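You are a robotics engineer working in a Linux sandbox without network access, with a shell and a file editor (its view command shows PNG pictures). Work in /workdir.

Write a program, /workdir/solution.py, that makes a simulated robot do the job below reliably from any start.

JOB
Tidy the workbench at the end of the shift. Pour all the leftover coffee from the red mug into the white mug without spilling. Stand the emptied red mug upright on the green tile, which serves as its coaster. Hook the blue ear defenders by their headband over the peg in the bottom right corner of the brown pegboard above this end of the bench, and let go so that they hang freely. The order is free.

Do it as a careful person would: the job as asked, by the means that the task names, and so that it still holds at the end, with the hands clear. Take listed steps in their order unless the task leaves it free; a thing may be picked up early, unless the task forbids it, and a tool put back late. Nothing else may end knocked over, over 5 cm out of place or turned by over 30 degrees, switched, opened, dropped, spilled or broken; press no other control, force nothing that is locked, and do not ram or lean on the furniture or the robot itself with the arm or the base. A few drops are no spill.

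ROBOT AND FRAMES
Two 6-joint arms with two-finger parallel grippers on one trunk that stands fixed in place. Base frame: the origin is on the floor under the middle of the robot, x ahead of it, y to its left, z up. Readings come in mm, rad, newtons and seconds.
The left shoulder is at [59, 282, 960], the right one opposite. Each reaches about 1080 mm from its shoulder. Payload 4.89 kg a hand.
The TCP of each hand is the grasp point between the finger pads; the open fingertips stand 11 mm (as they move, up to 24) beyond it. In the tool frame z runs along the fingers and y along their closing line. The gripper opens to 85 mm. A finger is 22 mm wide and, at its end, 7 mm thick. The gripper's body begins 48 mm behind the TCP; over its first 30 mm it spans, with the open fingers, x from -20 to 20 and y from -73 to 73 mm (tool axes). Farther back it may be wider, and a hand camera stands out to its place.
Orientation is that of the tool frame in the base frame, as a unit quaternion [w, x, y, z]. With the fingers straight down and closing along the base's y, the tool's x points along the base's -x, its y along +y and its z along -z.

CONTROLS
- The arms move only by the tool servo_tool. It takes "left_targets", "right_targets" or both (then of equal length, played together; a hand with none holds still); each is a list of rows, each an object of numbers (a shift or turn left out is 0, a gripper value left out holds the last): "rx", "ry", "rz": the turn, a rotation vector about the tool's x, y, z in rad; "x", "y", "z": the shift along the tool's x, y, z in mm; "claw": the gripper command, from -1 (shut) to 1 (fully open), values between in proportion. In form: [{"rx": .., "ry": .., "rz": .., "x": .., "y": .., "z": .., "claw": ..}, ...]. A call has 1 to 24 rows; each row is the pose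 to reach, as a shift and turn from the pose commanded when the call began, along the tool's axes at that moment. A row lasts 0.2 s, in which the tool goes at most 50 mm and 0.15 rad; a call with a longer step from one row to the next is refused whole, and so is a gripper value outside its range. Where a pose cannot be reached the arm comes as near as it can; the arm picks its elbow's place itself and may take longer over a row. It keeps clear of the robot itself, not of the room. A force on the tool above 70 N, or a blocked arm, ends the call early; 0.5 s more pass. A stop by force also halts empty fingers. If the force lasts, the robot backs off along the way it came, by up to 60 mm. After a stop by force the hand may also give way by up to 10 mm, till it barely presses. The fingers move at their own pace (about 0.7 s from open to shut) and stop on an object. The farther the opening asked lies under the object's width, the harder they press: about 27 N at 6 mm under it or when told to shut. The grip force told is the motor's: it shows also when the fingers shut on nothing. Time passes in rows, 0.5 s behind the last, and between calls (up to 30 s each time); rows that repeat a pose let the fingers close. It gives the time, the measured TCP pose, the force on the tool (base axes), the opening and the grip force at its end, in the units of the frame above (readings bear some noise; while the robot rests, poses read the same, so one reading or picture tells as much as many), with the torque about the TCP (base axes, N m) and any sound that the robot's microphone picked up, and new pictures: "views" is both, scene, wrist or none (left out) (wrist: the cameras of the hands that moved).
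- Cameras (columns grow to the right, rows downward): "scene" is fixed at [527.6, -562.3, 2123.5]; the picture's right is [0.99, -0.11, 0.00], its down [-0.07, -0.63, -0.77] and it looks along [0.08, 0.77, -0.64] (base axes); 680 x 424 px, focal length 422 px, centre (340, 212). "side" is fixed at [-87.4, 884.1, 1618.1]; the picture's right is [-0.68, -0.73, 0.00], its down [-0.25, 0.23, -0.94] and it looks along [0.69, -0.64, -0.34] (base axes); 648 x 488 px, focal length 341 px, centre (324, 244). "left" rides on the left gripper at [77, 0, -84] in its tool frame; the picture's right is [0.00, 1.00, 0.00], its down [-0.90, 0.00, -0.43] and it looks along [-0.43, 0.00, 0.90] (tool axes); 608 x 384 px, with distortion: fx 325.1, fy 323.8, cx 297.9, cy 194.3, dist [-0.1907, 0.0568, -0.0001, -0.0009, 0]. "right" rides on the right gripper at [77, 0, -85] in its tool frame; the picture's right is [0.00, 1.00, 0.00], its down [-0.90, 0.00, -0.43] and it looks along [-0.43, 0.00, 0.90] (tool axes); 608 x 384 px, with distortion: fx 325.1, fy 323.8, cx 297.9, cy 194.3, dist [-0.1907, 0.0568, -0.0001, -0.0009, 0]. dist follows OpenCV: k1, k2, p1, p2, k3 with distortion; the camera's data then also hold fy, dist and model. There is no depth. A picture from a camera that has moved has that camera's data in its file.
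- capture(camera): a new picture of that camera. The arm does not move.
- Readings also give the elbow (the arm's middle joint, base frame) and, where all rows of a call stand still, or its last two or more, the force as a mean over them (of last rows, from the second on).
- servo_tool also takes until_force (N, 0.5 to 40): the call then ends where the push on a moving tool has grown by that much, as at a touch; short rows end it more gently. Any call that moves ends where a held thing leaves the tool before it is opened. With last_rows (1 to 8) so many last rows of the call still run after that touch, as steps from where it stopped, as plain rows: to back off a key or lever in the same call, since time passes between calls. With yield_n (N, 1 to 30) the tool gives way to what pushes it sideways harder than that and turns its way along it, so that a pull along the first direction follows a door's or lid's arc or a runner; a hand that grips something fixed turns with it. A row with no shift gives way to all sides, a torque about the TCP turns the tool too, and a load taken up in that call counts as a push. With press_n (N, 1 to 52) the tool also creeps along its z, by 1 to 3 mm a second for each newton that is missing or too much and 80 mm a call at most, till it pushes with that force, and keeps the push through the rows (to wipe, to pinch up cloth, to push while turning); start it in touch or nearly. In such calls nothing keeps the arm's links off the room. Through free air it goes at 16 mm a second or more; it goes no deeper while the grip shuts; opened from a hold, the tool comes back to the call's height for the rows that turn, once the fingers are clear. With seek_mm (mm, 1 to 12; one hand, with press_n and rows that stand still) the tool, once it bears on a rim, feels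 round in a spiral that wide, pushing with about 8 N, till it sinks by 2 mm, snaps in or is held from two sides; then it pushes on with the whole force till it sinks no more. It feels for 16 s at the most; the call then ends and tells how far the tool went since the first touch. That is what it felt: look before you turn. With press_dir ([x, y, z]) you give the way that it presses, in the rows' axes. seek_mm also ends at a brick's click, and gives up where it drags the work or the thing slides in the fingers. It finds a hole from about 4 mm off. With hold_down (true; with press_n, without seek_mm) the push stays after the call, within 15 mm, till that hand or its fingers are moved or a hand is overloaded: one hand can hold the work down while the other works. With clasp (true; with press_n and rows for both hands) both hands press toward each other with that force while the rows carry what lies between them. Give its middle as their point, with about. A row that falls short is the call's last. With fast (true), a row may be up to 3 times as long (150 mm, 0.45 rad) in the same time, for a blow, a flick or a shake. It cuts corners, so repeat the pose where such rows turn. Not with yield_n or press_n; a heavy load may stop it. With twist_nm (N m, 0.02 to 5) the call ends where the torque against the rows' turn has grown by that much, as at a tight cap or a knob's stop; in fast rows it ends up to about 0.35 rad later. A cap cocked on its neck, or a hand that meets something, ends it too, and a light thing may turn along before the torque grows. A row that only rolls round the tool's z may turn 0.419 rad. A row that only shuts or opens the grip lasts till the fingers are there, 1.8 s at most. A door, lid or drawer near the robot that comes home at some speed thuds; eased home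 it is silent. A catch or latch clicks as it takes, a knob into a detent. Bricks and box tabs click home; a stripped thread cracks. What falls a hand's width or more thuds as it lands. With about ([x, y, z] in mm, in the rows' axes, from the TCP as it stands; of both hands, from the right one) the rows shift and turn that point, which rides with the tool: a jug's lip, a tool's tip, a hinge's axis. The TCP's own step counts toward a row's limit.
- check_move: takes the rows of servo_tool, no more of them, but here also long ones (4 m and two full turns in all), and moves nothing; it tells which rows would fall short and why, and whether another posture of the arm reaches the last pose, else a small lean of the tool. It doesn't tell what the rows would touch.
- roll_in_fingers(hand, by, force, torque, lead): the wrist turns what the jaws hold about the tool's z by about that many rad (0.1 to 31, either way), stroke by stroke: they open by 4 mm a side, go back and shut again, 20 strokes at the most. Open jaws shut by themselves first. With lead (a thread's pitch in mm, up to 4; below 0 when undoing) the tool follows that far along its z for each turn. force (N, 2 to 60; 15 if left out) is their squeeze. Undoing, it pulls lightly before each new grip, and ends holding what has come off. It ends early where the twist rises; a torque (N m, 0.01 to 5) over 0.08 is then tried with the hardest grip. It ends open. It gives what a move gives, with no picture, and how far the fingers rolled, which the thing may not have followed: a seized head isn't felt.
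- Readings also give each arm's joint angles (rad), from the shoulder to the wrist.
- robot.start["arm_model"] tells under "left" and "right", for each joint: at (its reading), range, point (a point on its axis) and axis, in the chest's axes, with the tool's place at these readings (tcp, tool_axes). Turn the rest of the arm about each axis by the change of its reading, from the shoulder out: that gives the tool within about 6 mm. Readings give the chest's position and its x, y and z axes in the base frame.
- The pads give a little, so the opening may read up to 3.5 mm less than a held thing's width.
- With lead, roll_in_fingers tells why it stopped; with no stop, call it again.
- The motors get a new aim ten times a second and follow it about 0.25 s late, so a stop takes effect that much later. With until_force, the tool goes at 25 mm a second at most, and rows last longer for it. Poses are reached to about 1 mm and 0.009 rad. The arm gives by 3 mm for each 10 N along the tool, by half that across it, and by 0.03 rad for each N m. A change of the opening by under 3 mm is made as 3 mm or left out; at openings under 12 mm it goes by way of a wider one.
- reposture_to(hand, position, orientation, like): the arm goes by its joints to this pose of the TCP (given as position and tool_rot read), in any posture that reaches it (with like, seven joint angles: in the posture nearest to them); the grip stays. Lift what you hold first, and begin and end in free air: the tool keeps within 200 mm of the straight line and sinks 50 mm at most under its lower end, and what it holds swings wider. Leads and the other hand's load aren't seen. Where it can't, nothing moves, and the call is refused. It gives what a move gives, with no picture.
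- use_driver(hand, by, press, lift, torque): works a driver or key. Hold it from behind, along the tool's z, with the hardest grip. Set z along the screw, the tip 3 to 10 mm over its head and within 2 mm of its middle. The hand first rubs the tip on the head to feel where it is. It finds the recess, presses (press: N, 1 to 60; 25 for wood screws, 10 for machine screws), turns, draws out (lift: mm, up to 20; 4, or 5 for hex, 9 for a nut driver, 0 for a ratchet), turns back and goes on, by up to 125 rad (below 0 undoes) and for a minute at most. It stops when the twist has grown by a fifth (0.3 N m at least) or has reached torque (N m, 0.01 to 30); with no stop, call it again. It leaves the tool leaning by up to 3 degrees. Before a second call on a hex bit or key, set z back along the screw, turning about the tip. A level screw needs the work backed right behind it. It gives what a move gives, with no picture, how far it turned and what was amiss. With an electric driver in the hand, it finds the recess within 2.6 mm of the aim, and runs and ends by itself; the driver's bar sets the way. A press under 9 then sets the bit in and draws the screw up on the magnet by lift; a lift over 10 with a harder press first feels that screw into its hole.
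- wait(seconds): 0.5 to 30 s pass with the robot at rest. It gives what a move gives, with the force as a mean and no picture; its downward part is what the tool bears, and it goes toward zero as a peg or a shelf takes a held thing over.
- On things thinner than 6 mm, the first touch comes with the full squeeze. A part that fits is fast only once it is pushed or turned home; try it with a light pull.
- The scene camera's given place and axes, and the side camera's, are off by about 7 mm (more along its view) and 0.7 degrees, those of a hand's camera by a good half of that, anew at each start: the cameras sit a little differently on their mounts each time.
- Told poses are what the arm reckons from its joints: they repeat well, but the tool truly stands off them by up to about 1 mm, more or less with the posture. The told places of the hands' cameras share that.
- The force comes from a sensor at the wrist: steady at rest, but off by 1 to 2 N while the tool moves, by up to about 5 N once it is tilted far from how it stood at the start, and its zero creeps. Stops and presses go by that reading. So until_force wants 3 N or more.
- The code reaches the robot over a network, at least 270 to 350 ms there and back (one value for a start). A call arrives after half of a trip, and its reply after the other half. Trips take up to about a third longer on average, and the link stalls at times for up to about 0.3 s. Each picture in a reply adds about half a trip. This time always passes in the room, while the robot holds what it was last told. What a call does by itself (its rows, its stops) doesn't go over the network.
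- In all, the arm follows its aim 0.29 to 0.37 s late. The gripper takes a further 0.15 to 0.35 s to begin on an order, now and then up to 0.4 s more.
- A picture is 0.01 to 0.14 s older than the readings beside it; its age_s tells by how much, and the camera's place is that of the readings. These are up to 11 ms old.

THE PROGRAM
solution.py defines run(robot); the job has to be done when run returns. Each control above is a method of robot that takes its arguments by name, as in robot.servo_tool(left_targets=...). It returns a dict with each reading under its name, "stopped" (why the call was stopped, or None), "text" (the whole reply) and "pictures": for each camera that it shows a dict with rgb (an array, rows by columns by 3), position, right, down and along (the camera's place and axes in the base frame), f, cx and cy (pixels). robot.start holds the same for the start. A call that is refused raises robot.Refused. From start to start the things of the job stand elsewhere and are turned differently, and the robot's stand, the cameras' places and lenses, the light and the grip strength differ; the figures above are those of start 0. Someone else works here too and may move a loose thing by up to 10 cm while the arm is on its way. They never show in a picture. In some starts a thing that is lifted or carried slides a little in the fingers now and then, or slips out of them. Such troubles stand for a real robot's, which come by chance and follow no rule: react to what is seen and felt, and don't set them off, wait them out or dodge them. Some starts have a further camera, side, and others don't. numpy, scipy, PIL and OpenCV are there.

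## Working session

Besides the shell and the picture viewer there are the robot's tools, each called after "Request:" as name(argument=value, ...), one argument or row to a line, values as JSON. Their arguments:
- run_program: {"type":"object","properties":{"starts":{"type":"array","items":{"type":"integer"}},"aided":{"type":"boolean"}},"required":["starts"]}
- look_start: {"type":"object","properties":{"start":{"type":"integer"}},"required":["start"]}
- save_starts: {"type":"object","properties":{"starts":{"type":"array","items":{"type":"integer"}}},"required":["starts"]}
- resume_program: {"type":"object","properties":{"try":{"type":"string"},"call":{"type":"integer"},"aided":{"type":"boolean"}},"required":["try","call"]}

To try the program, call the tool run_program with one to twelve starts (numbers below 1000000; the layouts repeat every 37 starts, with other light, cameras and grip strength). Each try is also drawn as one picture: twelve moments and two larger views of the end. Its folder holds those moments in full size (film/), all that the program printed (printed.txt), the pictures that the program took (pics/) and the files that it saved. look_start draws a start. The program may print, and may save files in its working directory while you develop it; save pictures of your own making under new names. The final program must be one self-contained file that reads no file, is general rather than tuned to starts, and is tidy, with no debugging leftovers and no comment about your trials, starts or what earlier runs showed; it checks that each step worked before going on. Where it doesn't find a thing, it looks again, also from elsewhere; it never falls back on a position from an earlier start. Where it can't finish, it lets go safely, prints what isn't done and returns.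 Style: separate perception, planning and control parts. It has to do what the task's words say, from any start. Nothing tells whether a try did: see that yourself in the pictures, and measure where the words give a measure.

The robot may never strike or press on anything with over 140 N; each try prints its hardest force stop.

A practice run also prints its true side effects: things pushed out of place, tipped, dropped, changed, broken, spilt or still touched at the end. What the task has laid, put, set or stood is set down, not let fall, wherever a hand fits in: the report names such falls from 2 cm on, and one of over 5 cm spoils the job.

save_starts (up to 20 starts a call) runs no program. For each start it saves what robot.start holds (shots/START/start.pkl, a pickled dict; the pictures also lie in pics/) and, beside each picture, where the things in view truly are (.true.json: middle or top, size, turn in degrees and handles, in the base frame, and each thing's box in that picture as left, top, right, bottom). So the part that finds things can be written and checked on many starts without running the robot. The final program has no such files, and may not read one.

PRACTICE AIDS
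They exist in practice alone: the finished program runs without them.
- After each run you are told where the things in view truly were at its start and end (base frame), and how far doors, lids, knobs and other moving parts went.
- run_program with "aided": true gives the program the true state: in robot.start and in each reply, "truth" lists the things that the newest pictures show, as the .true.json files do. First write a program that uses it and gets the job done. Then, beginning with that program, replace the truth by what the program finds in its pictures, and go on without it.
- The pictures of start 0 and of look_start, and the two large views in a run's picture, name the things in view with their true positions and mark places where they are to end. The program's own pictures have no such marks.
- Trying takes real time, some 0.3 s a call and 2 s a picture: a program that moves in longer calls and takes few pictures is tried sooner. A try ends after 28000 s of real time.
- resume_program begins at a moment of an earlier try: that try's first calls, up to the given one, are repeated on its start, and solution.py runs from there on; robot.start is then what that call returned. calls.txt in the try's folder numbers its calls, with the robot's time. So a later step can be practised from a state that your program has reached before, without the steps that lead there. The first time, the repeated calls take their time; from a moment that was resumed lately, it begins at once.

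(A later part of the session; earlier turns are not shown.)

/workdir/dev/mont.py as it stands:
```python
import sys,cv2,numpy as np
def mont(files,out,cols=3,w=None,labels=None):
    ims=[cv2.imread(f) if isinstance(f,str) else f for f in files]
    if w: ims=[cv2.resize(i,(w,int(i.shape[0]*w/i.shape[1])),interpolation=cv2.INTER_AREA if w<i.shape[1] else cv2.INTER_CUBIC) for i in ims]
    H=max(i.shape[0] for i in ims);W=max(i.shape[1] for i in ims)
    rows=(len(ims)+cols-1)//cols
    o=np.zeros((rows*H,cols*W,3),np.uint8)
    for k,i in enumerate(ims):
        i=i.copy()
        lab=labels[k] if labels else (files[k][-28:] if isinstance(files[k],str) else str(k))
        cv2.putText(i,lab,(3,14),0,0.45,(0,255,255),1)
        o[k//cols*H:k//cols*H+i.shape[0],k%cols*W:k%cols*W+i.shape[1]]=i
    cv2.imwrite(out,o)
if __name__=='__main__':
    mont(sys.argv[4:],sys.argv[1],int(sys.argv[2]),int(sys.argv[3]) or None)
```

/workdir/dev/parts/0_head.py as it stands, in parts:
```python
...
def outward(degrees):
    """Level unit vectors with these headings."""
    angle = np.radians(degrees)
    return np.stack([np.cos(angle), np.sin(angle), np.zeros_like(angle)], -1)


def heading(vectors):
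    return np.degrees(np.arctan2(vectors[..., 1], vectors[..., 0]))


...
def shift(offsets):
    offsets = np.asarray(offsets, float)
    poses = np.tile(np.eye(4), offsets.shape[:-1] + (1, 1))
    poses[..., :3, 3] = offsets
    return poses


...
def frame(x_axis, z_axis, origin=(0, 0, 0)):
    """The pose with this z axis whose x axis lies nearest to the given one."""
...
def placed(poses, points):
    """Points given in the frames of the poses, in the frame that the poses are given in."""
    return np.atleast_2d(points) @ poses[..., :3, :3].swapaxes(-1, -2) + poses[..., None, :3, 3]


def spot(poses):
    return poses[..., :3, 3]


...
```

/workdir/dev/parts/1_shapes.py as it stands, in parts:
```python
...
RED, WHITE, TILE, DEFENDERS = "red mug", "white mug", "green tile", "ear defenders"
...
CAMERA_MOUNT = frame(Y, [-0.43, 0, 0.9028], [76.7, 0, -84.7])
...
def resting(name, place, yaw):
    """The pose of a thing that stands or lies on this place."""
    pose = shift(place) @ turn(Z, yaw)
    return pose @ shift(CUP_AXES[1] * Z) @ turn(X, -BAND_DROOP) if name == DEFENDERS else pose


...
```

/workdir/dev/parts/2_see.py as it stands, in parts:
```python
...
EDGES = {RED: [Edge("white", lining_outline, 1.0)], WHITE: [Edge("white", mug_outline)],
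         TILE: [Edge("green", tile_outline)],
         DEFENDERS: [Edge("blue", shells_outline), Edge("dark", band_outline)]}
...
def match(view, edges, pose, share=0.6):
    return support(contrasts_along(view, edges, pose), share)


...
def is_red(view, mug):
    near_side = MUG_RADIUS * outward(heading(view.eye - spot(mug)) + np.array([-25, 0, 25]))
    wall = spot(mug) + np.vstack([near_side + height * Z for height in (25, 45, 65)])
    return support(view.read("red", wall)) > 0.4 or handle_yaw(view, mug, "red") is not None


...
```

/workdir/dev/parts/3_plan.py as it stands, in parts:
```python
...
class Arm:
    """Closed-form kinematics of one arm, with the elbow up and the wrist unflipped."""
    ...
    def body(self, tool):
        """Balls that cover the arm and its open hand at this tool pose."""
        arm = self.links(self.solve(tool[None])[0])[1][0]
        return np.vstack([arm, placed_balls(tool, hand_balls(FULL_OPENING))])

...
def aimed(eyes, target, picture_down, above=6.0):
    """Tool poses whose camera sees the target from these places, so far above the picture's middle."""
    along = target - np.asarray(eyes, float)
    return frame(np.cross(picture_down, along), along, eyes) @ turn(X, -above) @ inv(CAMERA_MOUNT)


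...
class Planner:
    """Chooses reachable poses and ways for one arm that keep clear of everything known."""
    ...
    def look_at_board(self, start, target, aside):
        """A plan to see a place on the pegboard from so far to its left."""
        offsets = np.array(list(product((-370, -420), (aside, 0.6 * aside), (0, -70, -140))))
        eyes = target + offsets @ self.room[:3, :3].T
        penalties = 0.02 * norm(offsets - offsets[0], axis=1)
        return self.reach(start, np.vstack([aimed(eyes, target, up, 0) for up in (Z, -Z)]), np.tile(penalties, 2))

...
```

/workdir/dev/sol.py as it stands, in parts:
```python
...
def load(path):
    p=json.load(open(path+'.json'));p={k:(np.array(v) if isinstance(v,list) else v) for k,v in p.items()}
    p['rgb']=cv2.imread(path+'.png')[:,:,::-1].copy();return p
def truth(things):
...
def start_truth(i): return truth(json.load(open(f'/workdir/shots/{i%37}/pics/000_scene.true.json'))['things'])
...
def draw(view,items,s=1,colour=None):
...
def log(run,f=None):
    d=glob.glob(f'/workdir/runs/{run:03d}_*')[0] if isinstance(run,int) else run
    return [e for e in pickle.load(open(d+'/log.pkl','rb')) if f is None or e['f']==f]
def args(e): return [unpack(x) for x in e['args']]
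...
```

```bash
cd /workdir; ls runs/010_start0; cat runs/010_start0/printed.txt | cut -c1-260 | head -150
```

```text
calls.txt
film
film.png
log.pkl
pics
printed.txt
solution.py
[0s #2] go left look_ahead [ 469.5  320.  1552.8] at [ 469.5  320.  1552.8] z [0.9, 0.0, -0.43] plan 0.1s
[5s #4] go right look_ahead [ 469.5 -320.  1552.8] at [ 469.5 -320.  1552.8] z [0.9, 0.0, -0.43] plan 0.0s
[9s #6] find_board [1038.4  302.7 1301.7] yaw 2 0.3s
[9s #6] go right park [ 330. -400. 1330.] at [ 330. -400. 1330.] z [0.0, 0.0, -1.0] plan 0.1s
[14s #7] go left look_at_board [ 771.6  300.  1554.5] at [ 771.6  300.  1554.5] z [0.84, 0.33, -0.43] plan 0.1s
[18s #9] go left look_at_board [ 765.3  487.3 1554.5] at [ 765.3  487.3 1554.5] z [0.86, -0.27, -0.43] plan 0.1s
[21s #11] camera_correction [ 1.1 -4.7 -7.2] [ 0.  -0.   0.5] 0.1s
[21s #11] find_peg [1025.7  383.5 1601.2] yaw 0 board [1032.   301.6 1296.8] yaw 0 0.1s
[21s #11] go left look_down [ 652.4  571.9 1254.6] at [ 652.4  571.9 1254.6] z [0.06, -0.33, -0.94] plan 0.1s
[28s #13] find ear defenders [423.1 485.6 901. ] yaw 165 0.90 ERR [-0.8 -4.  -0.1] yaw 1 tilt 0 handle@[  1.6 134.5  -1.8] 0.2s
[28s #13] find green tile None  0.0s
[28s #13] find red mug None  0.2s
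[28s #13] find white mug [740.5 298.2 860. ] yaw 0 0.73 ERR [ 1.  -1.8  0.5] yaw 0 tilt 0 0.3s
[28s #13] go left look_down [ 670.3  271.9 1254.6] at [ 670.3  271.9 1254.6] z [-0.06, -0.33, -0.94] plan 0.1s
[33s #15] find green tile [881.6 108.8 860. ] yaw 106 0.87 ERR [ 0.6 -2.2 -0. ] yaw -0 tilt 0 0.1s
[33s #15] find red mug [605.9 151.  860. ] yaw -105 0.99 ERR [ 0.1 -2.9  0.5] yaw 0 tilt 0 0.2s
[35s #16]    {} [669.8, 271.6, 1255.0] F [0.1, 0.0, 0.1] w 85.1 None
[35s #16] go left look_down [ 464.6  500.7 1114.6] at [ 464.6  500.7 1114.6] z [-0.31, -0.11, -0.94] plan 0.2s
[39s #18] find ear defenders [423.1 489.9 901. ] yaw 166 0.80 ERR [-0.2  0.1 -0.1] yaw 2 tilt 0 handle@[  2.4 138.6  -1.1] 0.2s
[41s #19]    {} [464.5, 500.6, 1113.8] F [-0.2, -0.6, 0.4] w 61.1 None
[41s #19] go left pick_defenders [ 392.1  512.4 1012.2] at [35.5  0.  18. ] z [0.0, 0.34, -0.94] plan 0.8s
[48s #21] find ear defenders [424.7 489.6 901. ] yaw 166 0.87 ERR [ 0.9 -0.2 -0.1] yaw 2 tilt 0 handle@[  2.7 138.6  -1.1] 0.2s
[50s #23] find ear defenders [424.8 489.5 901. ] yaw 166 0.91 ERR [ 1.1 -0.2 -0.1] yaw 2 tilt 0 handle@[  3.2 138.6  -1.1] 0.2s
[55s #24]    {'until_force': 5} [389.5, 495.6, 919.3] F [-0.1, 0.0, 0.2] w 61.1 None
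[57s #25]    {} [389.6, 495.7, 919.4] F [-0.3, 0.0, 0.1] w 51.2 None
[62s #27] find_held ear defenders 0.85 d [2.  1.9 5.8] rot [ 0.4  3.9 -0.1] ERR [0.3 0.1 0.6] yaw -0 tilt 3 handle@[  1.3 140.2  -0.4] 0.2s
[62s #27] go left hang [ 861.2  344.5 1515.2] (17, 0) plan 0.4s
[78s #31] find_held ear defenders 0.71 d [ 1.2 -0.3 -0.5] rot [ 0.3 -0.2  0.2] ERR [-0.8 -0.  -1.1] yaw 0 tilt 84 handle@[ -0.  140.9  -0.6] 0.1s
[81s #33] find_held ear defenders 0.70 d [ 0.  -0.  -0.1] rot [ 0.  0. -0.] ERR [-0.6 -0.1 -0.8] yaw -0 tilt 83 handle@[ -0.2 140.1  -0.4] 0.1s
[88s #35]    {'until_force': 6} [961.6, 345.5, 1517.0] F [-0.7, 3.4, 2.0] w 50.9 stopped in row 12 (left hand): the force on the tool changed by as much as was asked; the commanded pose now l
[88s #36] find_held ear defenders 0.68 d [-0.6 -0.   0.3] rot [-0.4 -4.  -0.2] ERR [ 1.7 -0.4 -1. ] yaw -0 tilt 90 handle@[ -1.  140.5   5. ] 0.1s
[95s #38]    {'until_force': 4} [954.5, 343.1, 1478.7] F [0.1, 3.1, 3.8] w 50.9 stopped in row 15 (left hand): the force on the tool changed by as much as was asked; the commanded pose now l
[95s #39] find_held ear defenders 0.70 d [ 0.1  0.1 -0.1] rot [-0.1 -2.3  0. ] ERR [-0.2 -1.  -1.1] yaw -0 tilt 90 handle@[ -0.3 140.5   0.1] 0.1s
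[97s #40]    {} [954.7, 344.1, 1478.8] F [-0.2, 3.1, 5.1] w 61.4 None
[100s #42] find_hanging 0.84 apex [-27.5  -3.6   6.3] cups [ -41.4    2.1 -129.8] ERR [-0.6  0.4  0.4] yaw -1 tilt 96 handle@[  0.6 139.3   2.5] 0.0s
[103s #43]    {} [855.6, 341.9, 1466.5] F [0.3, 3.7, 4.8] w 85.1 None
[103s #43] go left look_down [ 718.4  336.4 1114.6] at [ 718.4  336.4 1114.6] z [0.17, -0.29, -0.94] plan 0.2s
[111s #46] find white mug [739.3 300.  860. ] yaw 0 0.89 ERR [-0.2 -0.   0.5] yaw 0 tilt 0 0.1s
[111s #46] go left look_down [ 613.6  194.4 1114.6] at [ 613.6  194.4 1114.6] z [-0.06, -0.33, -0.94] plan 0.2s
[115s #48] find red mug [605.7 151.9 860. ] yaw -105 1.00 ERR [-0.  -2.   0.5] yaw 0 tilt 0 0.2s
[117s #49]    {} [613.8, 194.1, 1114.3] F [0.3, -0.1, 0.5] w 85.1 None
[117s #49] go left pick_mug [ 654.5  180.  1004. ] at [-1.5  1.5 66.1] z [0.5, -0.5, -0.71] plan 6.1s
[127s #51] find red mug [605.3 152.2 860. ] yaw -105 0.96 ERR [-0.5 -1.6  0.5] yaw 0 tilt 0 0.2s
[130s #53] find red mug [605.7 152.5 860. ] yaw -105 0.99 ERR [-0.1 -1.3  0.5] yaw 0 tilt 0 0.2s
[134s #54]    {'until_force': 5} [608.0, 153.2, 925.7] F [-0.7, -1.1, 2.0] w 85.1 None
[136s #55]    {} [608.1, 153.5, 925.7] F [0.1, -1.3, 1.3] w 78.4 None
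[141s #57] find_held red mug 0.98 d [-0.2 -0.5  0.5] rot [-0.  -0.1 -0. ] ERR [-2.  -0.4  0.8] yaw -3 tilt 1 0.1s
[148s #59] find_held red mug 1.00 d [-2.2 -0.   5.1] rot [-0.  -0.2 -0. ] ERR [-0.9 -2.7  0.8] yaw -6 tilt 15 0.0s
[148s #59] find white mug [738.8 298.9 860. ] yaw 0 0.90 ERR [-0.7 -1.1  0.5] yaw 0 tilt 0 0.2s
[148s #59] go left pour [ 752.7  351.3 1043.4] (np.int64(255), np.float64(-45.065456829371506)) plan 0.4s
[153s #61] find_held red mug 1.00 d [-2.9  0.1  4.5] rot [-0.   0.5 -0. ] ERR [-2.  -3.8  1. ] yaw -6 tilt 2 0.0s
[158s #63] find_held red mug 1.00 d [-0.1  0.  -0.1] rot [-0.  -0.1 -0. ] ERR [-1.8 -3.9 -1.7] yaw -7 tilt 48 0.0s
[158s #63] find white mug [740.4 298.3 860. ] yaw -3 0.80 ERR [ 0.8 -2.7  0.5] yaw -3 tilt 0 0.2s
[164s #65] find_held red mug 1.00 d [-0.3  0.  -0.3] rot [-0.  -0.3 -0. ] ERR [-1.  -2.3 -2.7] yaw -6 tilt 63 0.0s
[170s #67] find_held red mug 0.97 d [-0.1  0.  -0. ] rot [-0.  -0.1 -0. ] ERR [-1.1 -1.6 -2.9] yaw -4 tilt 78 0.0s
[176s #69] find_held red mug 0.94 d [0.5 0.  0.6] rot [-0.   0.5 -0. ] ERR [-0.8 -0.6 -3.8] yaw -2 tilt 93 0.0s
[181s #71] find_held red mug 0.86 d [0.  0.1 0.2] rot [-0.   0.1 -0. ] ERR [-0.9 -0.1 -3.6] yaw 2 tilt 109 0.0s
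[185s #73] coffee_shows False 0.0s
[200s #77] find_held red mug 0.98 d [3.  0.1 2.8] rot [-0.   2.6 -0. ] ERR [ 0.1 -4.7  0.5] yaw -6 tilt 13 0.1s
[200s #77] find green tile [881.6 107.5 860. ] yaw 105 0.92 ERR [ 0.6 -3.5  0. ] yaw -1 tilt 0 0.1s
[200s #77] go left stand [ 879.3  113.5 1063.1] 334.8869194638905 plan 0.3s
[208s #80] find_held red mug 0.98 d [0.4 0.  0.3] rot [-0.   0.3 -0. ] ERR [ 1.  -4.1  1.2] yaw -6 tilt 3 0.0s
[214s #82]    {'until_force': 4} [878.9, 113.6, 947.0] F [0.1, 0.6, -0.5] w 77.1 stopped in row 7 (left hand): the force on the tool changed by as much as was asked; the commanded pose now li
[215s #83]    {} [878.9, 113.6, 947.1] F [0.5, 0.1, 1.7] w 85.1 None
[219s #85] find red mug None  0.0s
Trying again: the red mug doesn't stand in the middle of the tile.
[220s #86]    {} [860.7, 164.1, 1024.9] F [0.6, 0.3, 1.3] w 85.1 None
[220s #86] go left look_down [ 847.8  135.8 1122.6] at [ 847.8  135.8 1122.6] z [0.26, -0.21, -0.94] plan 0.2s
[224s #88] find red mug [881.9 109.9 860. ] yaw -18 0.75 ERR [ 2.5 -1.8 -7.5] yaw -0 tilt 0 0.2s
[226s #89]    {} [848.3, 136.2, 1122.6] F [0.2, 0.4, 0.7] w 85.1 None
[226s #89] go left pick_mug [ 856.4  160.  1004. ] at [-1.5  1.5 66.1] z [0.5, -0.5, -0.71] plan 0.7s
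[229s #91] find red mug None  0.2s
[229s #91] go left look_down [ 848.2  138.2 1114.6] at [ 848.2  138.2 1114.6] z [0.26, -0.21, -0.94] plan 0.2s
[233s #93] find red mug [881.9 109.6 860. ] yaw -18 0.74 ERR [ 2.5 -2.1 -7.5] yaw -0 tilt 0 0.2s
[233s #93] go left pick_mug [ 856.3  159.8 1004. ] at [-1.5  1.5 66.1] z [0.5, -0.5, -0.71] plan 0.8s
[237s #95] find red mug None  0.2s
[237s #95] go left look_down [ 848.1  138.  1114.6] at [ 848.1  138.  1114.6] z [0.26, -0.21, -0.94] plan 0.2s
[241s #97] find red mug [881.6 109.7 860. ] yaw -18 0.74 ERR [ 2.2 -2.  -7.5] yaw -0 tilt 0 0.2s
[241s #97] go left pick_mug [ 856.1  159.8 1004. ] at [-1.5  1.5 66.1] z [0.5, -0.5, -0.71] plan 0.7s
[245s #99] find red mug None  0.2s
[245s #99] go left look_down [ 847.8  138.  1114.6] at [ 847.8  138.  1114.6] z [0.26, -0.21, -0.94] plan 0.1s
[249s #101] find red mug [882. 110. 860.] yaw -18 0.73 ERR [ 2.6 -1.7 -7.5] yaw -0 tilt 0 0.2s
[249s #101] go left pick_mug [ 856.4  160.1 1004. ] at [-1.5  1.5 66.1] z [0.5, -0.5, -0.71] plan 0.7s
[253s #103] find red mug None  0.2s
[253s #103] go left look_down [ 848.2  138.3 1114.6] at [ 848.2  138.3 1114.6] z [0.26, -0.21, -0.94] plan 0.2s
[257s #105] find red mug [881.9 110.2 860. ] yaw -18 0.74 ERR [ 2.5 -1.5 -7.5] yaw -0 tilt 0 0.2s
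Trying again: the red mug could not be lined up with.
[258s #106]    {} [848.0, 138.3, 1114.4] F [0.1, 0.0, 0.1] w 85.1 None
[258s #106] go left look_down [ 848.2  138.6 1114.6] at [ 848.2  138.6 1114.6] z [0.26, -0.21, -0.94] plan 0.2s
[260s #108] find red mug [881.7 109.9 860. ] yaw -18 0.75 ERR [ 2.3 -1.8 -7.5] yaw -0 tilt 0 0.2s
[262s #109]    {} [848.0, 138.3, 1114.4] F [0.2, 0.2, 0.3] w 85.1 None
[262s #109] go left pick_mug [ 856.2  160.1 1004. ] at [-1.5  1.5 66.1] z [0.5, -0.5, -0.71] plan 0.8s
[265s #111] find red mug None  0.2s
[265s #111] go left look_down [ 847.9  138.3 1114.6] at [ 847.9  138.3 1114.6] z [0.26, -0.21, -0.94] plan 0.2s
[269s #113] find red mug [881.8 110.  860. ] yaw -18 0.73 ERR [ 2.4 -1.7 -7.5] yaw -0 tilt 0 0.2s
[269s #113] go left pick_mug [ 856.3  160.2 1004. ] at [-1.5  1.5 66.1] z [0.5, -0.5, -0.71] plan 0.8s
[274s #115] find red mug None  0.2s
[274s #115] go left look_down [ 848.   138.4 1114.6] at [ 848.   138.4 1114.6] z [0.26, -0.21, -0.94] plan 0.2s
[277s #117] find red mug [882. 110. 860.] yaw -18 0.73 ERR [ 2.6 -1.7 -7.5] yaw -0 tilt 0 0.2s
[277s #117] go left pick_mug [ 856.4  160.1 1004. ] at [-1.5  1.5 66.1] z [0.5, -0.5, -0.71] plan 0.7s
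[282s #119] find red mug None  0.2s
[282s #119] go left look_down [ 848.2  138.3 1114.6] at [ 848.2  138.3 1114.6] z [0.26, -0.21, -0.94] plan 0.2s
[285s #121] find red mug [881.9 109.9 860. ] yaw -18 0.73 ERR [ 2.5 -1.8 -7.5] yaw -0 tilt 0 0.2s
[285s #121] go left pick_mug [ 856.4  160.  1004. ] at [-1.5  1.5 66.1] z [0.5, -0.5, -0.71] plan 0.7s
[289s #123] find red mug None  0.2s
[289s #123] go left look_down [ 848.2  138.2 1114.6] at [ 848.2  138.2 1114.6] z [0.26, -0.21, -0.94] plan 0.2s
[293s #125] find red mug [881.9 110.  860. ] yaw -18 0.74 ERR [ 2.5 -1.7 -7.5] yaw -0 tilt 0 0.2s
Trying again: the red mug could not be lined up with.
[295s #126]    {} [849.0, 138.2, 1114.0] F [-0.1, 0.6, 0.7] w 85.1 None
[295s #126] go left look_down [ 848.1  138.4 1114.6] at [ 848.1  138.4 1114.6] z [0.26, -0.21, -0.94] plan 0.2s
[296s #128] find red mug [882. 110. 860.] yaw -18 0.74 ERR [ 2.6 -1.7 -7.5] yaw -0 tilt 0 0.2s
[298s #129]    {} [848.0, 138.4, 1115.0] F [0.2, 0.4, 0.3] w 85.1 None
[298s #129] go left pick_mug [ 856.5  160.2 1004. ] at [-1.5  1.5 66.1] z [0.5, -0.5, -0.71] plan 0.7s
[302s #131] find red mug None  0.1s
[302s #131] go left look_down [ 848.2  138.4 1114.6] at [ 848.2  138.4 1114.6] z [0.26, -0.21, -0.94] plan 0.2s
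[305s #133] find red mug [882.1 110.5 860. ] yaw -18 0.72 ERR [ 2.7 -1.2 -7.5] yaw -0 tilt 0 0.2s
[305s #133] go left pick_mug [ 856.6  160.6 1004. ] at [-1.5  1.5 66.1] z [0.5, -0.5, -0.71] plan 0.7s
[310s #135] find red mug None  0.2s
[310s #135] go left look_down [ 848.4  138.8 1114.6] at [ 848.4  138.8 1114.6] z [0.26, -0.21, -0.94] plan 0.2s
[313s #137] find red mug [881.9 109.8 860. ] yaw -18 0.76 ERR [ 2.5 -1.9 -7.5] yaw -0 tilt 0 0.2s
[313s #137] go left pick_mug [ 856.3  160.  1004. ] at [-1.5  1.5 66.1] z [0.5, -0.5, -0.71] plan 0.8s
[318s #139] find red mug None  0.2s
[318s #139] go left look_down [ 848.1  138.2 1114.6] at [ 848.1  138.2 1114.6] z [0.26, -0.21, -0.94] plan 0.2s
[321s #141] find red mug [881.9 110.1 860. ] yaw -18 0.72 ERR [ 2.5 -1.6 -7.5] yaw -0 tilt 0 0.2s
[321s #141] go left pick_mug [ 856.4  160.3 1004. ] at [-1.5  1.5 66.1] z [0.5, -0.5, -0.71] plan 0.8s
[326s #143] find red mug None  0.2s
[326s #143] go left look_down [ 848.1  138.5 1114.6] at [ 848.1  138.5 1114.6] z [0.26, -0.21, -0.94] plan 0.2s
[330s #145] find red mug [882.1 109.9 860. ] yaw -18 0.74 ERR [ 2.6 -1.8 -7.5] yaw -0 tilt 0 0.2s
Giving up on this step: the red mug could not be lined up with.
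[332s #146]    {} [848.2, 137.6, 1114.5] F [0.5, 0.5, 0.6] w 85.1 None
[332s #146] go left park [ 330.  400. 1330.] at [ 330.  400. 1330.] z [0.0, 0.0, -1.0] plan 0.2s
Not done: standing the red mug on the tile.
[340s #148] end
```

View /workdir/start0/pics/000_scene.png

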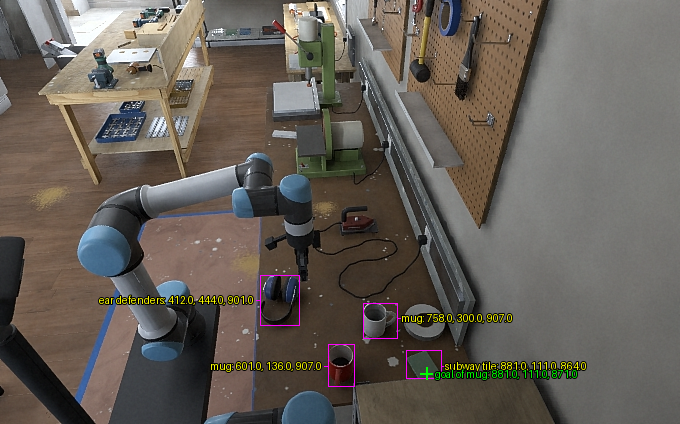

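```bash
cd /workdir/dev; cat > t1.py <<'E'
from sol import *
d='/workdir/runs/010_start0'
ims=[];lab=[]
for e in log(d):
    if e['n'] in (80,85,88,91) :
        a=args(e);v=a[0]
        th,_,_=truth(e['truth']) if len([t for t in e['truth'] if t['name']=='mug'])==2 else ({},0,0)
        mugs=[t for t in e['truth'] if t['name']=='mug']
        print(e['n'],e['f'],[(t['centre'],t['tilt'],t['yaw'],t.get('foot_top_z')) for t in mugs])
        t=min(mugs,key=lambda t:norm(np.array(t['centre'])[:2]-[881,111]))
        c=np.array(t['centre'])-18.5*outward(t['yaw']);T=resting(RED,[c[0],c[1],t['foot_top_z'][0]],t['yaw'])
        print(match(v,EDGES[RED],T),is_red(v,T))
        ims.append(draw(v,[(EDGES[RED],T)]));lab.append(str(e['n']))
mont(ims,'/tmp/m.png',2,labels=lab)
E
OMP_NUM_THREADS=1 python3 t1.py
```

```text
80 find_held [([898.0, 103.0, 960.0], 3, -19.0, [909.0, 1011.0]), ([758.0, 300.0, 907.0], 0, 0.0, [860.0, 955.0])]
0.2974106226211939 True
85 find [([897.0, 106.0, 915.0], 0, -18.0, [868.0, 963.0]), ([758.0, 300.0, 907.0], 0, 0.0, [860.0, 955.0])]
0.8523886203765869 False
88 find [([897.0, 106.0, 915.0], 0, -18.0, [868.0, 963.0]), ([758.0, 300.0, 907.0], 0, 0.0, [860.0, 955.0])]
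0.6983292897542318 True
91 find [([897.0, 106.0, 915.0], 0, -18.0, [868.0, 963.0]), ([758.0, 300.0, 907.0], 0, 0.0, [860.0, 955.0])]
0.7604126930236816 False
```

View /tmp/m.png

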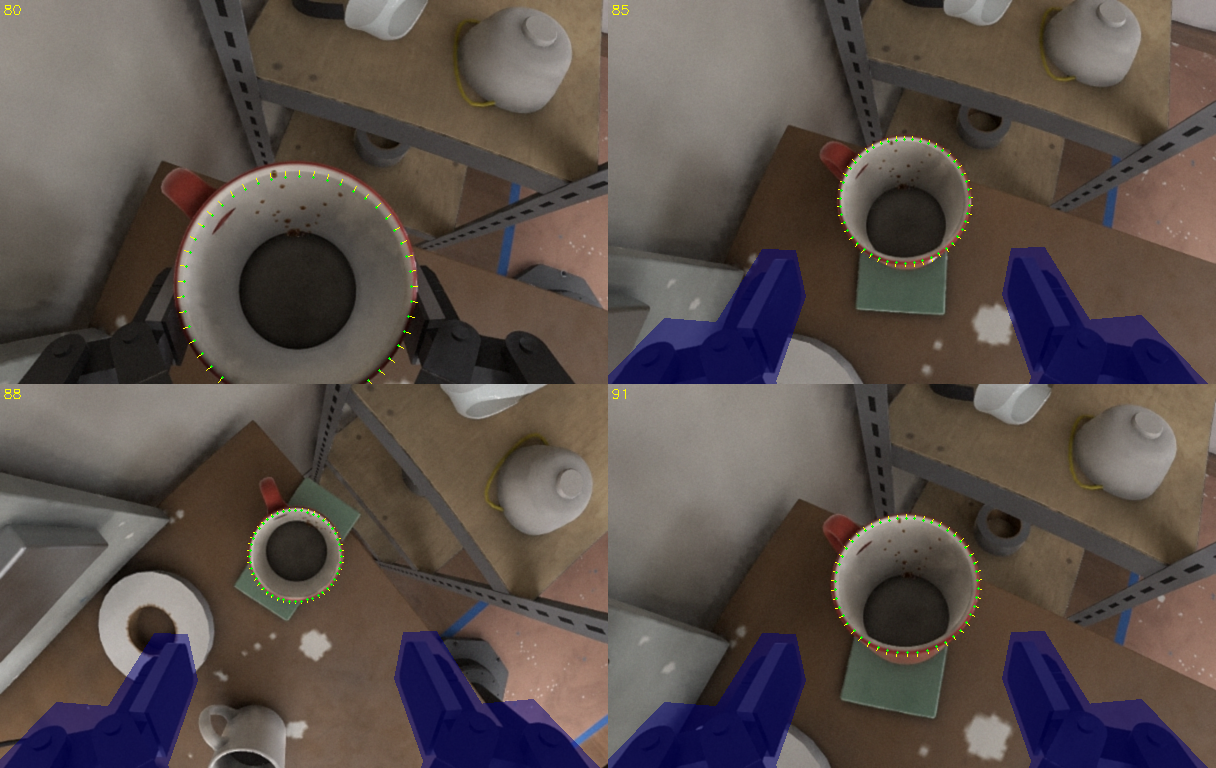

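```bash
cd /workdir; for s in 1 17; do grep -v "find ear\|find_held ear" runs/010_start$s/printed.txt | cut -c1-200 | sed -n '/pick_mug/,$p'; echo; done; cat runs/010_start5/printed.txt | cut -c1-200
```

```text
[115s #49] go left pick_mug [ 498.4   19.7 1009.4] at [ 1.3  0.5 71.5] z [-0.63, -0.23, -0.74] plan 7.9s
[125s #51] find red mug [538.4  58.5 860. ] yaw -153 1.00 ERR [-0.1  0.1  0.5] yaw 2 tilt 0 0.2s
[128s #53] find red mug [538.1  58.4 860. ] yaw -156 1.00 ERR [-0.8  0.9  0.5] yaw -1 tilt 0 0.2s
[133s #54]    {'until_force': 5} [537.9, 57.2, 932.0] F [0.0, 0.4, 1.3] w 85.1 None
[135s #55]    {} [537.8, 57.3, 932.1] F [-0.1, 0.9, 1.0] w 78.8 None
[139s #57] find_held red mug 1.00 d [7.7 0.3 4.4] rot [0.1 6.6 0.1] ERR [ 1.9  2.  -0.9] yaw -1 tilt 0 0.0s
[145s #59] find_held red mug 1.00 d [ 0.3 -0.3  0.2] rot [0.1 0.3 0.1] ERR [ 0.9  2.7 -0.7] yaw -1 tilt 10 0.1s
[145s #59] find white mug [692.8 333.  860. ] yaw -96 0.89 ERR [0.8 1.6 0.5] yaw -1 tilt 0 0.2s
[145s #59] go left pour [ 667.6  289.1 1042.9] (np.int64(60), np.float64(-160.39189527293925)) plan 0.6s
[149s #61] find_held red mug 0.98 d [ 0.3 -0.2  0.2] rot [0.1 0.3 0.1] ERR [ 0.9  2.8 -0.5] yaw -1 tilt 7 0.0s
[155s #63] find_held red mug 1.00 d [ 3.9 -0.3  2.7] rot [0.2 3.2 0.1] ERR [ 0.6  2.5 -4.5] yaw 3 tilt 52 0.0s
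[155s #63] find white mug [691.3 330.9 860. ] yaw -96 0.88 ERR [-0.7 -0.5  0.5] yaw -1 tilt 0 0.2s
[161s #65] find_held red mug 0.91 d [ 1.8 -0.3  1. ] rot [0.2 1.4 0.1] ERR [-0.7  1.4 -5.3] yaw 9 tilt 70 0.0s
[167s #67] find_held red mug 0.82 d [-0.8 -0.2 -0.3] rot [ 0.1 -0.6  0.1] ERR [-1.7  0.2 -5.6] yaw 23 tilt 87 0.0s
[173s #69] find_held red mug 0.87 d [ 0.8 -0.2  0.4] rot [0.1 0.6 0.1] ERR [-1.8 -1.7 -4.9] yaw 28 tilt 101 0.0s
[179s #71] find_held red mug 0.69 d [-0.6 -0.3 -0.2] rot [ 0.2 -0.5  0.1] ERR [-2.5 -2.8 -4.3] yaw 13 tilt 117 0.0s
[182s #73] coffee_shows False 0.0s
[199s #77] find_held red mug 1.00 d [ 1.9 -0.2  2.1] rot [0.2 0.5 0.1] ERR [ 3.7  1.7 -1.5] yaw 3 tilt 7 0.0s
[199s #77] find green tile [790.4  83.9 860. ] yaw 65 0.82 ERR [ 0.4 -0.1  0. ] yaw -1 tilt 0 0.1s
[199s #77] go left stand [ 785.6   83.4 1058.3] 162.7615069253708 plan 0.3s
[206s #80] find_held red mug 1.00 d [ 0.2 -0.2  0.1] rot [0.1 0.1 0. ] ERR [ 3.6  0.5 -1.6] yaw 4 tilt 9 0.0s
[211s #82]    {'until_force': 4} [785.5, 83.5, 945.4] F [0.1, 0.0, -1.6] w 77.6 stopped in row 5 (left hand): the force on the tool changed by as much as was asked; the commanded pose now li
[213s #83]    {} [785.5, 83.5, 945.5] F [0.4, 0.1, 0.6] w 85.1 None
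[216s #85] find red mug [781.1  83.8 868. ] yaw 162 0.99 ERR [-0.5  0.5  0.5] yaw -1 tilt 0 0.0s
[218s #86]    {} [731.6, 83.9, 1022.9] F [0.6, 0.1, 0.0] w 85.1 None
[218s #86] go left park [ 330.  400. 1330.] at [ 330.  400. 1330.] z [0.0, 0.0, -1.0] plan 0.2s
All done.
[227s #88] end

[130s #56] go left pick_mug [ 650.   192.2 1004. ] at [-1.3 -1.7 66.1] z [0.44, 0.56, -0.71] plan 17.2s
[150s #58] find red mug [627.5 140.1 860. ] yaw -165 1.00 ERR [-0.3 -0.7  0.5] yaw -1 tilt 0 0.1s
[153s #60] find red mug [627.4 140.3 860. ] yaw -165 1.00 ERR [-0.5 -0.5  0.5] yaw -1 tilt 0 0.2s
[157s #61]    {'until_force': 5} [628.9, 142.2, 926.3] F [-1.0, -0.7, -0.2] w 85.1 None
[160s #62]    {} [628.4, 142.1, 926.7] F [-0.3, -0.9, -0.5] w 76.8 None
[164s #64] find_held red mug 0.99 d [ 1.8 -0.2 -2.1] rot [-0.   0.6 -0. ] ERR [-0.5 -0.3  2.7] yaw -1 tilt 0 0.0s
[171s #66] find_held red mug 1.00 d [0.3 0.1 0.3] rot [-0.   0.3 -0. ] ERR [-0.5 -0.3  2.9] yaw -1 tilt 13 0.0s
[171s #66] find white mug [757.6 326.8 860. ] yaw 129 0.74 ERR [ 0.9 -1.9  0.5] yaw 1 tilt 0 0.2s
[171s #66] go left pour [ 770.6  375.3 1035.9] (np.int64(255), np.float64(52.217642079787396)) plan 0.5s
[176s #68] find_held red mug 0.97 d [0.4 0.  0.5] rot [-0.   0.5 -0. ] ERR [-0.1 -0.7  2.4] yaw -1 tilt 1 0.0s
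[181s #70] find_held red mug 0.99 d [0.5 0.  0.4] rot [-0.   0.5 -0. ] ERR [-0.9 -2.1  1.5] yaw -0 tilt 46 0.0s
[181s #70] find white mug [756.  327.6 860. ] yaw 129 0.84 ERR [-0.7 -1.   0.5] yaw 1 tilt 0 0.2s
[187s #72] find_held red mug 1.00 d [0.3 0.  0.3] rot [-0.   0.3 -0. ] ERR [-0.6 -2.1  1.7] yaw 1 tilt 62 0.0s
[193s #74] find_held red mug 0.94 d [4.2 0.1 3.7] rot [-0.1  3.9 -0. ] ERR [-1.4 -2.6 -1.4] yaw 5 tilt 78 0.0s
[201s #77] find_held red mug 0.93 d [-3.2  0.  -2.6] rot [-0.  -2.9 -0. ] ERR [-0.3 -1.2 -1.6] yaw 3 tilt 97 0.0s
[207s #79] find_held red mug 0.88 d [-5.6 -0.  -5.6] rot [ 0.  -5.8  0. ] ERR [-0.5 -0.9  2.2] yaw -1 tilt 105 0.1s
[210s #81] coffee_shows False 0.0s
[227s #85] find_held red mug 0.99 d [-0.3 -0.  -0.2] rot [ 0.  -0.3  0. ] ERR [-1.5  0.6  2.8] yaw -1 tilt 13 0.0s
[227s #85] find green tile [926.7 110.9 860. ] yaw 151 0.98 ERR [ 0.7 -1.1  0. ] yaw -0 tilt 0 0.1s
[227s #85] go left stand [ 926.3  111.2 1050.1] 277.64221877254835 plan 0.3s
[234s #88] find_held red mug 1.00 d [-0.1 -0.  -0.2] rot [ 0.  -0.1  0. ] ERR [-1.5 -0.4  1.9] yaw -0 tilt 3 0.0s
[240s #90]    {'until_force': 4} [926.4, 111.5, 936.4] F [-1.5, 0.2, -3.1] w 76.8 stopped in row 6 (left hand): the force on the tool changed by as much as was asked; the commanded pose now li
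[241s #91]    {} [926.5, 111.5, 936.5] F [-1.0, 0.3, -0.5] w 85.1 None
[244s #93] find red mug [931.2 109.  868. ] yaw -81 1.00 ERR [ 1.1 -1.3  0.5] yaw 1 tilt 0 0.0s
[246s #94]    {} [879.2, 137.7, 1014.1] F [-1.2, -0.2, -0.9] w 85.1 None
[246s #94] go left park [ 330.  400. 1330.] at [ 330.  400. 1330.] z [0.0, 0.0, -1.0] plan 0.2s
All done.
[255s #96] end

[0s #2] go left look_ahead [ 469.5  320.  1552.8] at [ 469.5  320.  1552.8] z [0.9, 0.0, -0.43] plan 0.0s
[5s #4] go right look_ahead [ 469.5 -320.  1552.8] at [ 469.5 -320.  1552.8] z [0.9, 0.0, -0.43] plan 0.0s
[9s #6] find_board None 0.1s
[9s #6] go left look_ahead [ 449.7  257.2 1512.8] at [ 449.7  257.2 1512.8] z [0.74, -0.52, -0.43] plan 0.0s
[12s #8] go right look_ahead [ 449.7 -382.8 1512.8] at [ 449.7 -382.8 1512.8] z [0.74, -0.52, -0.43] plan 0.0s
[16s #10] find_board [ 894.6 -534.2 1308.9] yaw -44 0.3s
[16s #10] go left park [ 330.  400. 1330.] at [ 330.  400. 1330.] z [0.0, 0.0, -1.0] plan 0.1s
[21s #11] go right look_at_board [ 706.2 -345.2 1561.7] at [ 706.2 -345.2 1561.7] z [0.82, -0.37, -0.43] plan 0.1s
Trying again: there is no clear way to a viewpoint.
[24s #15] go left look_ahead [ 469.5  320.  1552.8] at [ 469.5  320.  1552.8] z [0.9, 0.0, -0.43] plan 0.1s
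[30s #17] go right look_ahead [ 469.5 -320.  1552.8] at [ 469.5 -320.  1552.8] z [0.9, 0.0, -0.43] plan 0.1s
[33s #19] find_board None 0.0s
[33s #19] go left look_ahead [ 449.7  257.2 1512.8] at [ 449.7  257.2 1512.8] z [0.74, -0.52, -0.43] plan 0.1s
[37s #21] go right look_ahead [ 449.7 -382.8 1512.8] at [ 449.7 -382.8 1512.8] z [0.74, -0.52, -0.43] plan 0.1s
[40s #23] find_board [ 893.8 -534.  1308.6] yaw -44 0.3s
[40s #23] go left park [ 330.  400. 1330.] at [ 330.  400. 1330.] z [0.0, 0.0, -1.0] plan 0.1s
[45s #24] go right look_at_board [ 705.9 -344.7 1561.4] at [ 705.9 -344.7 1561.4] z [0.82, -0.37, -0.43] plan 0.1s
Giving up on this step: there is no clear way to a viewpoint.
Not done: hanging up the ear defenders; pouring the coffee; standing the red mug on the tile.
[48s #26] end
```

```bash
cd /workdir/dev; ls /workdir/shots | wc -l; cat > t2.py <<'E'
from sol import *
seen=set()
for i in range(37):
    th,peg,room=start_truth(i)
    if room is None: print(i,'no peg');continue
    key=tuple(np.round(spot(room)/20))+(round(heading(room[:3,0])),)
    if key in seen: continue
    seen.add(key)
    st=pickle.load(open(f'/workdir/shots/{i}/start.pkl','rb'))
    side='left' if room[1,3]>0 else 'right';other='right' if side=='left' else 'left'
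    P=Planner(Arm(side,st),{});P.room=room
    O=Arm(other,st);P.other_arm=O.body(shift([330,O.sign*400,1330])@frame(-X,-Z))
    pose=aimed([360,P.arm.sign*320,1500],np.array([1360,P.arm.sign*320,1500]),Z,0)
    out=[]
    for aside in (-260,-220,-130,-60,0,60,130,220):
        try: p=P.look_at_board(pose,placed(room,[0,100,1520])[0],aside);out.append(f"{aside}:{placed(inv(room),spot(p.poses[0]@CAMERA_MOUNT))[0].round()}")
        except Setback: out.append(f"{aside}:X")
    print(i,spot(room),heading(room[:3,0]).round(),*out)
E
OMP_NUM_THREADS=1 python3 t2.py
```

```text
37
0 [1027.  302.    0.] 0.0 -260:[-420. -160. 1520.] -220:[-370. -120. 1520.] -130:[-370.  -30. 1520.] -60:[-370.   40. 1520.] 0:[-370.  100. 1520.] 60:[-370.  160. 1520.] 130:[-370.  230. 1520.] 220:[-370.  320. 1520.]
1 [1027.  252.    0.] 0.0 -260:[-420. -160. 1450.] -220:[-420. -120. 1520.] -130:[-370.  -30. 1520.] -60:[-370.   40. 1520.] 0:[-370.  100. 1520.] 60:[-370.  160. 1520.] 130:[-370.  230. 1520.] 220:[-370.  320. 1520.]
5 [ 904.1 -548.2    0. ] -45.0 -260:[-370. -160. 1520.] -220:[-370. -120. 1520.] -130:[-370.  -30. 1520.] -60:[-370.   40. 1520.] 0:[-370.  100. 1450.] 60:[-370.  136. 1450.] 130:X 220:X
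6 [1027.  352.    0.] 0.0 -260:[-370. -160. 1520.] -220:[-370. -120. 1520.] -130:[-370.  -30. 1520.] -60:[-370.   40. 1520.] 0:[-370.  100. 1520.] 60:[-370.  160. 1520.] 130:[-370.  230. 1520.] 220:[-420.  320. 1520.]
8 [ 939.1 -512.2    0. ] -45.0 -260:[-370. -160. 1520.] -220:[-370. -120. 1520.] -130:[-370.  -30. 1520.] -60:[-370.   40. 1520.] 0:[-420.  100. 1450.] 60:X 130:X 220:X
19 [ 939.1 -583.2    0. ] -45.0 -260:[-370. -160. 1520.] -220:[-370. -120. 1520.] -130:[-370.  -30. 1520.] -60:[-370.   40. 1520.] 0:[-370.  100. 1520.] 60:[-420.  136. 1450.] 130:X 220:X
```

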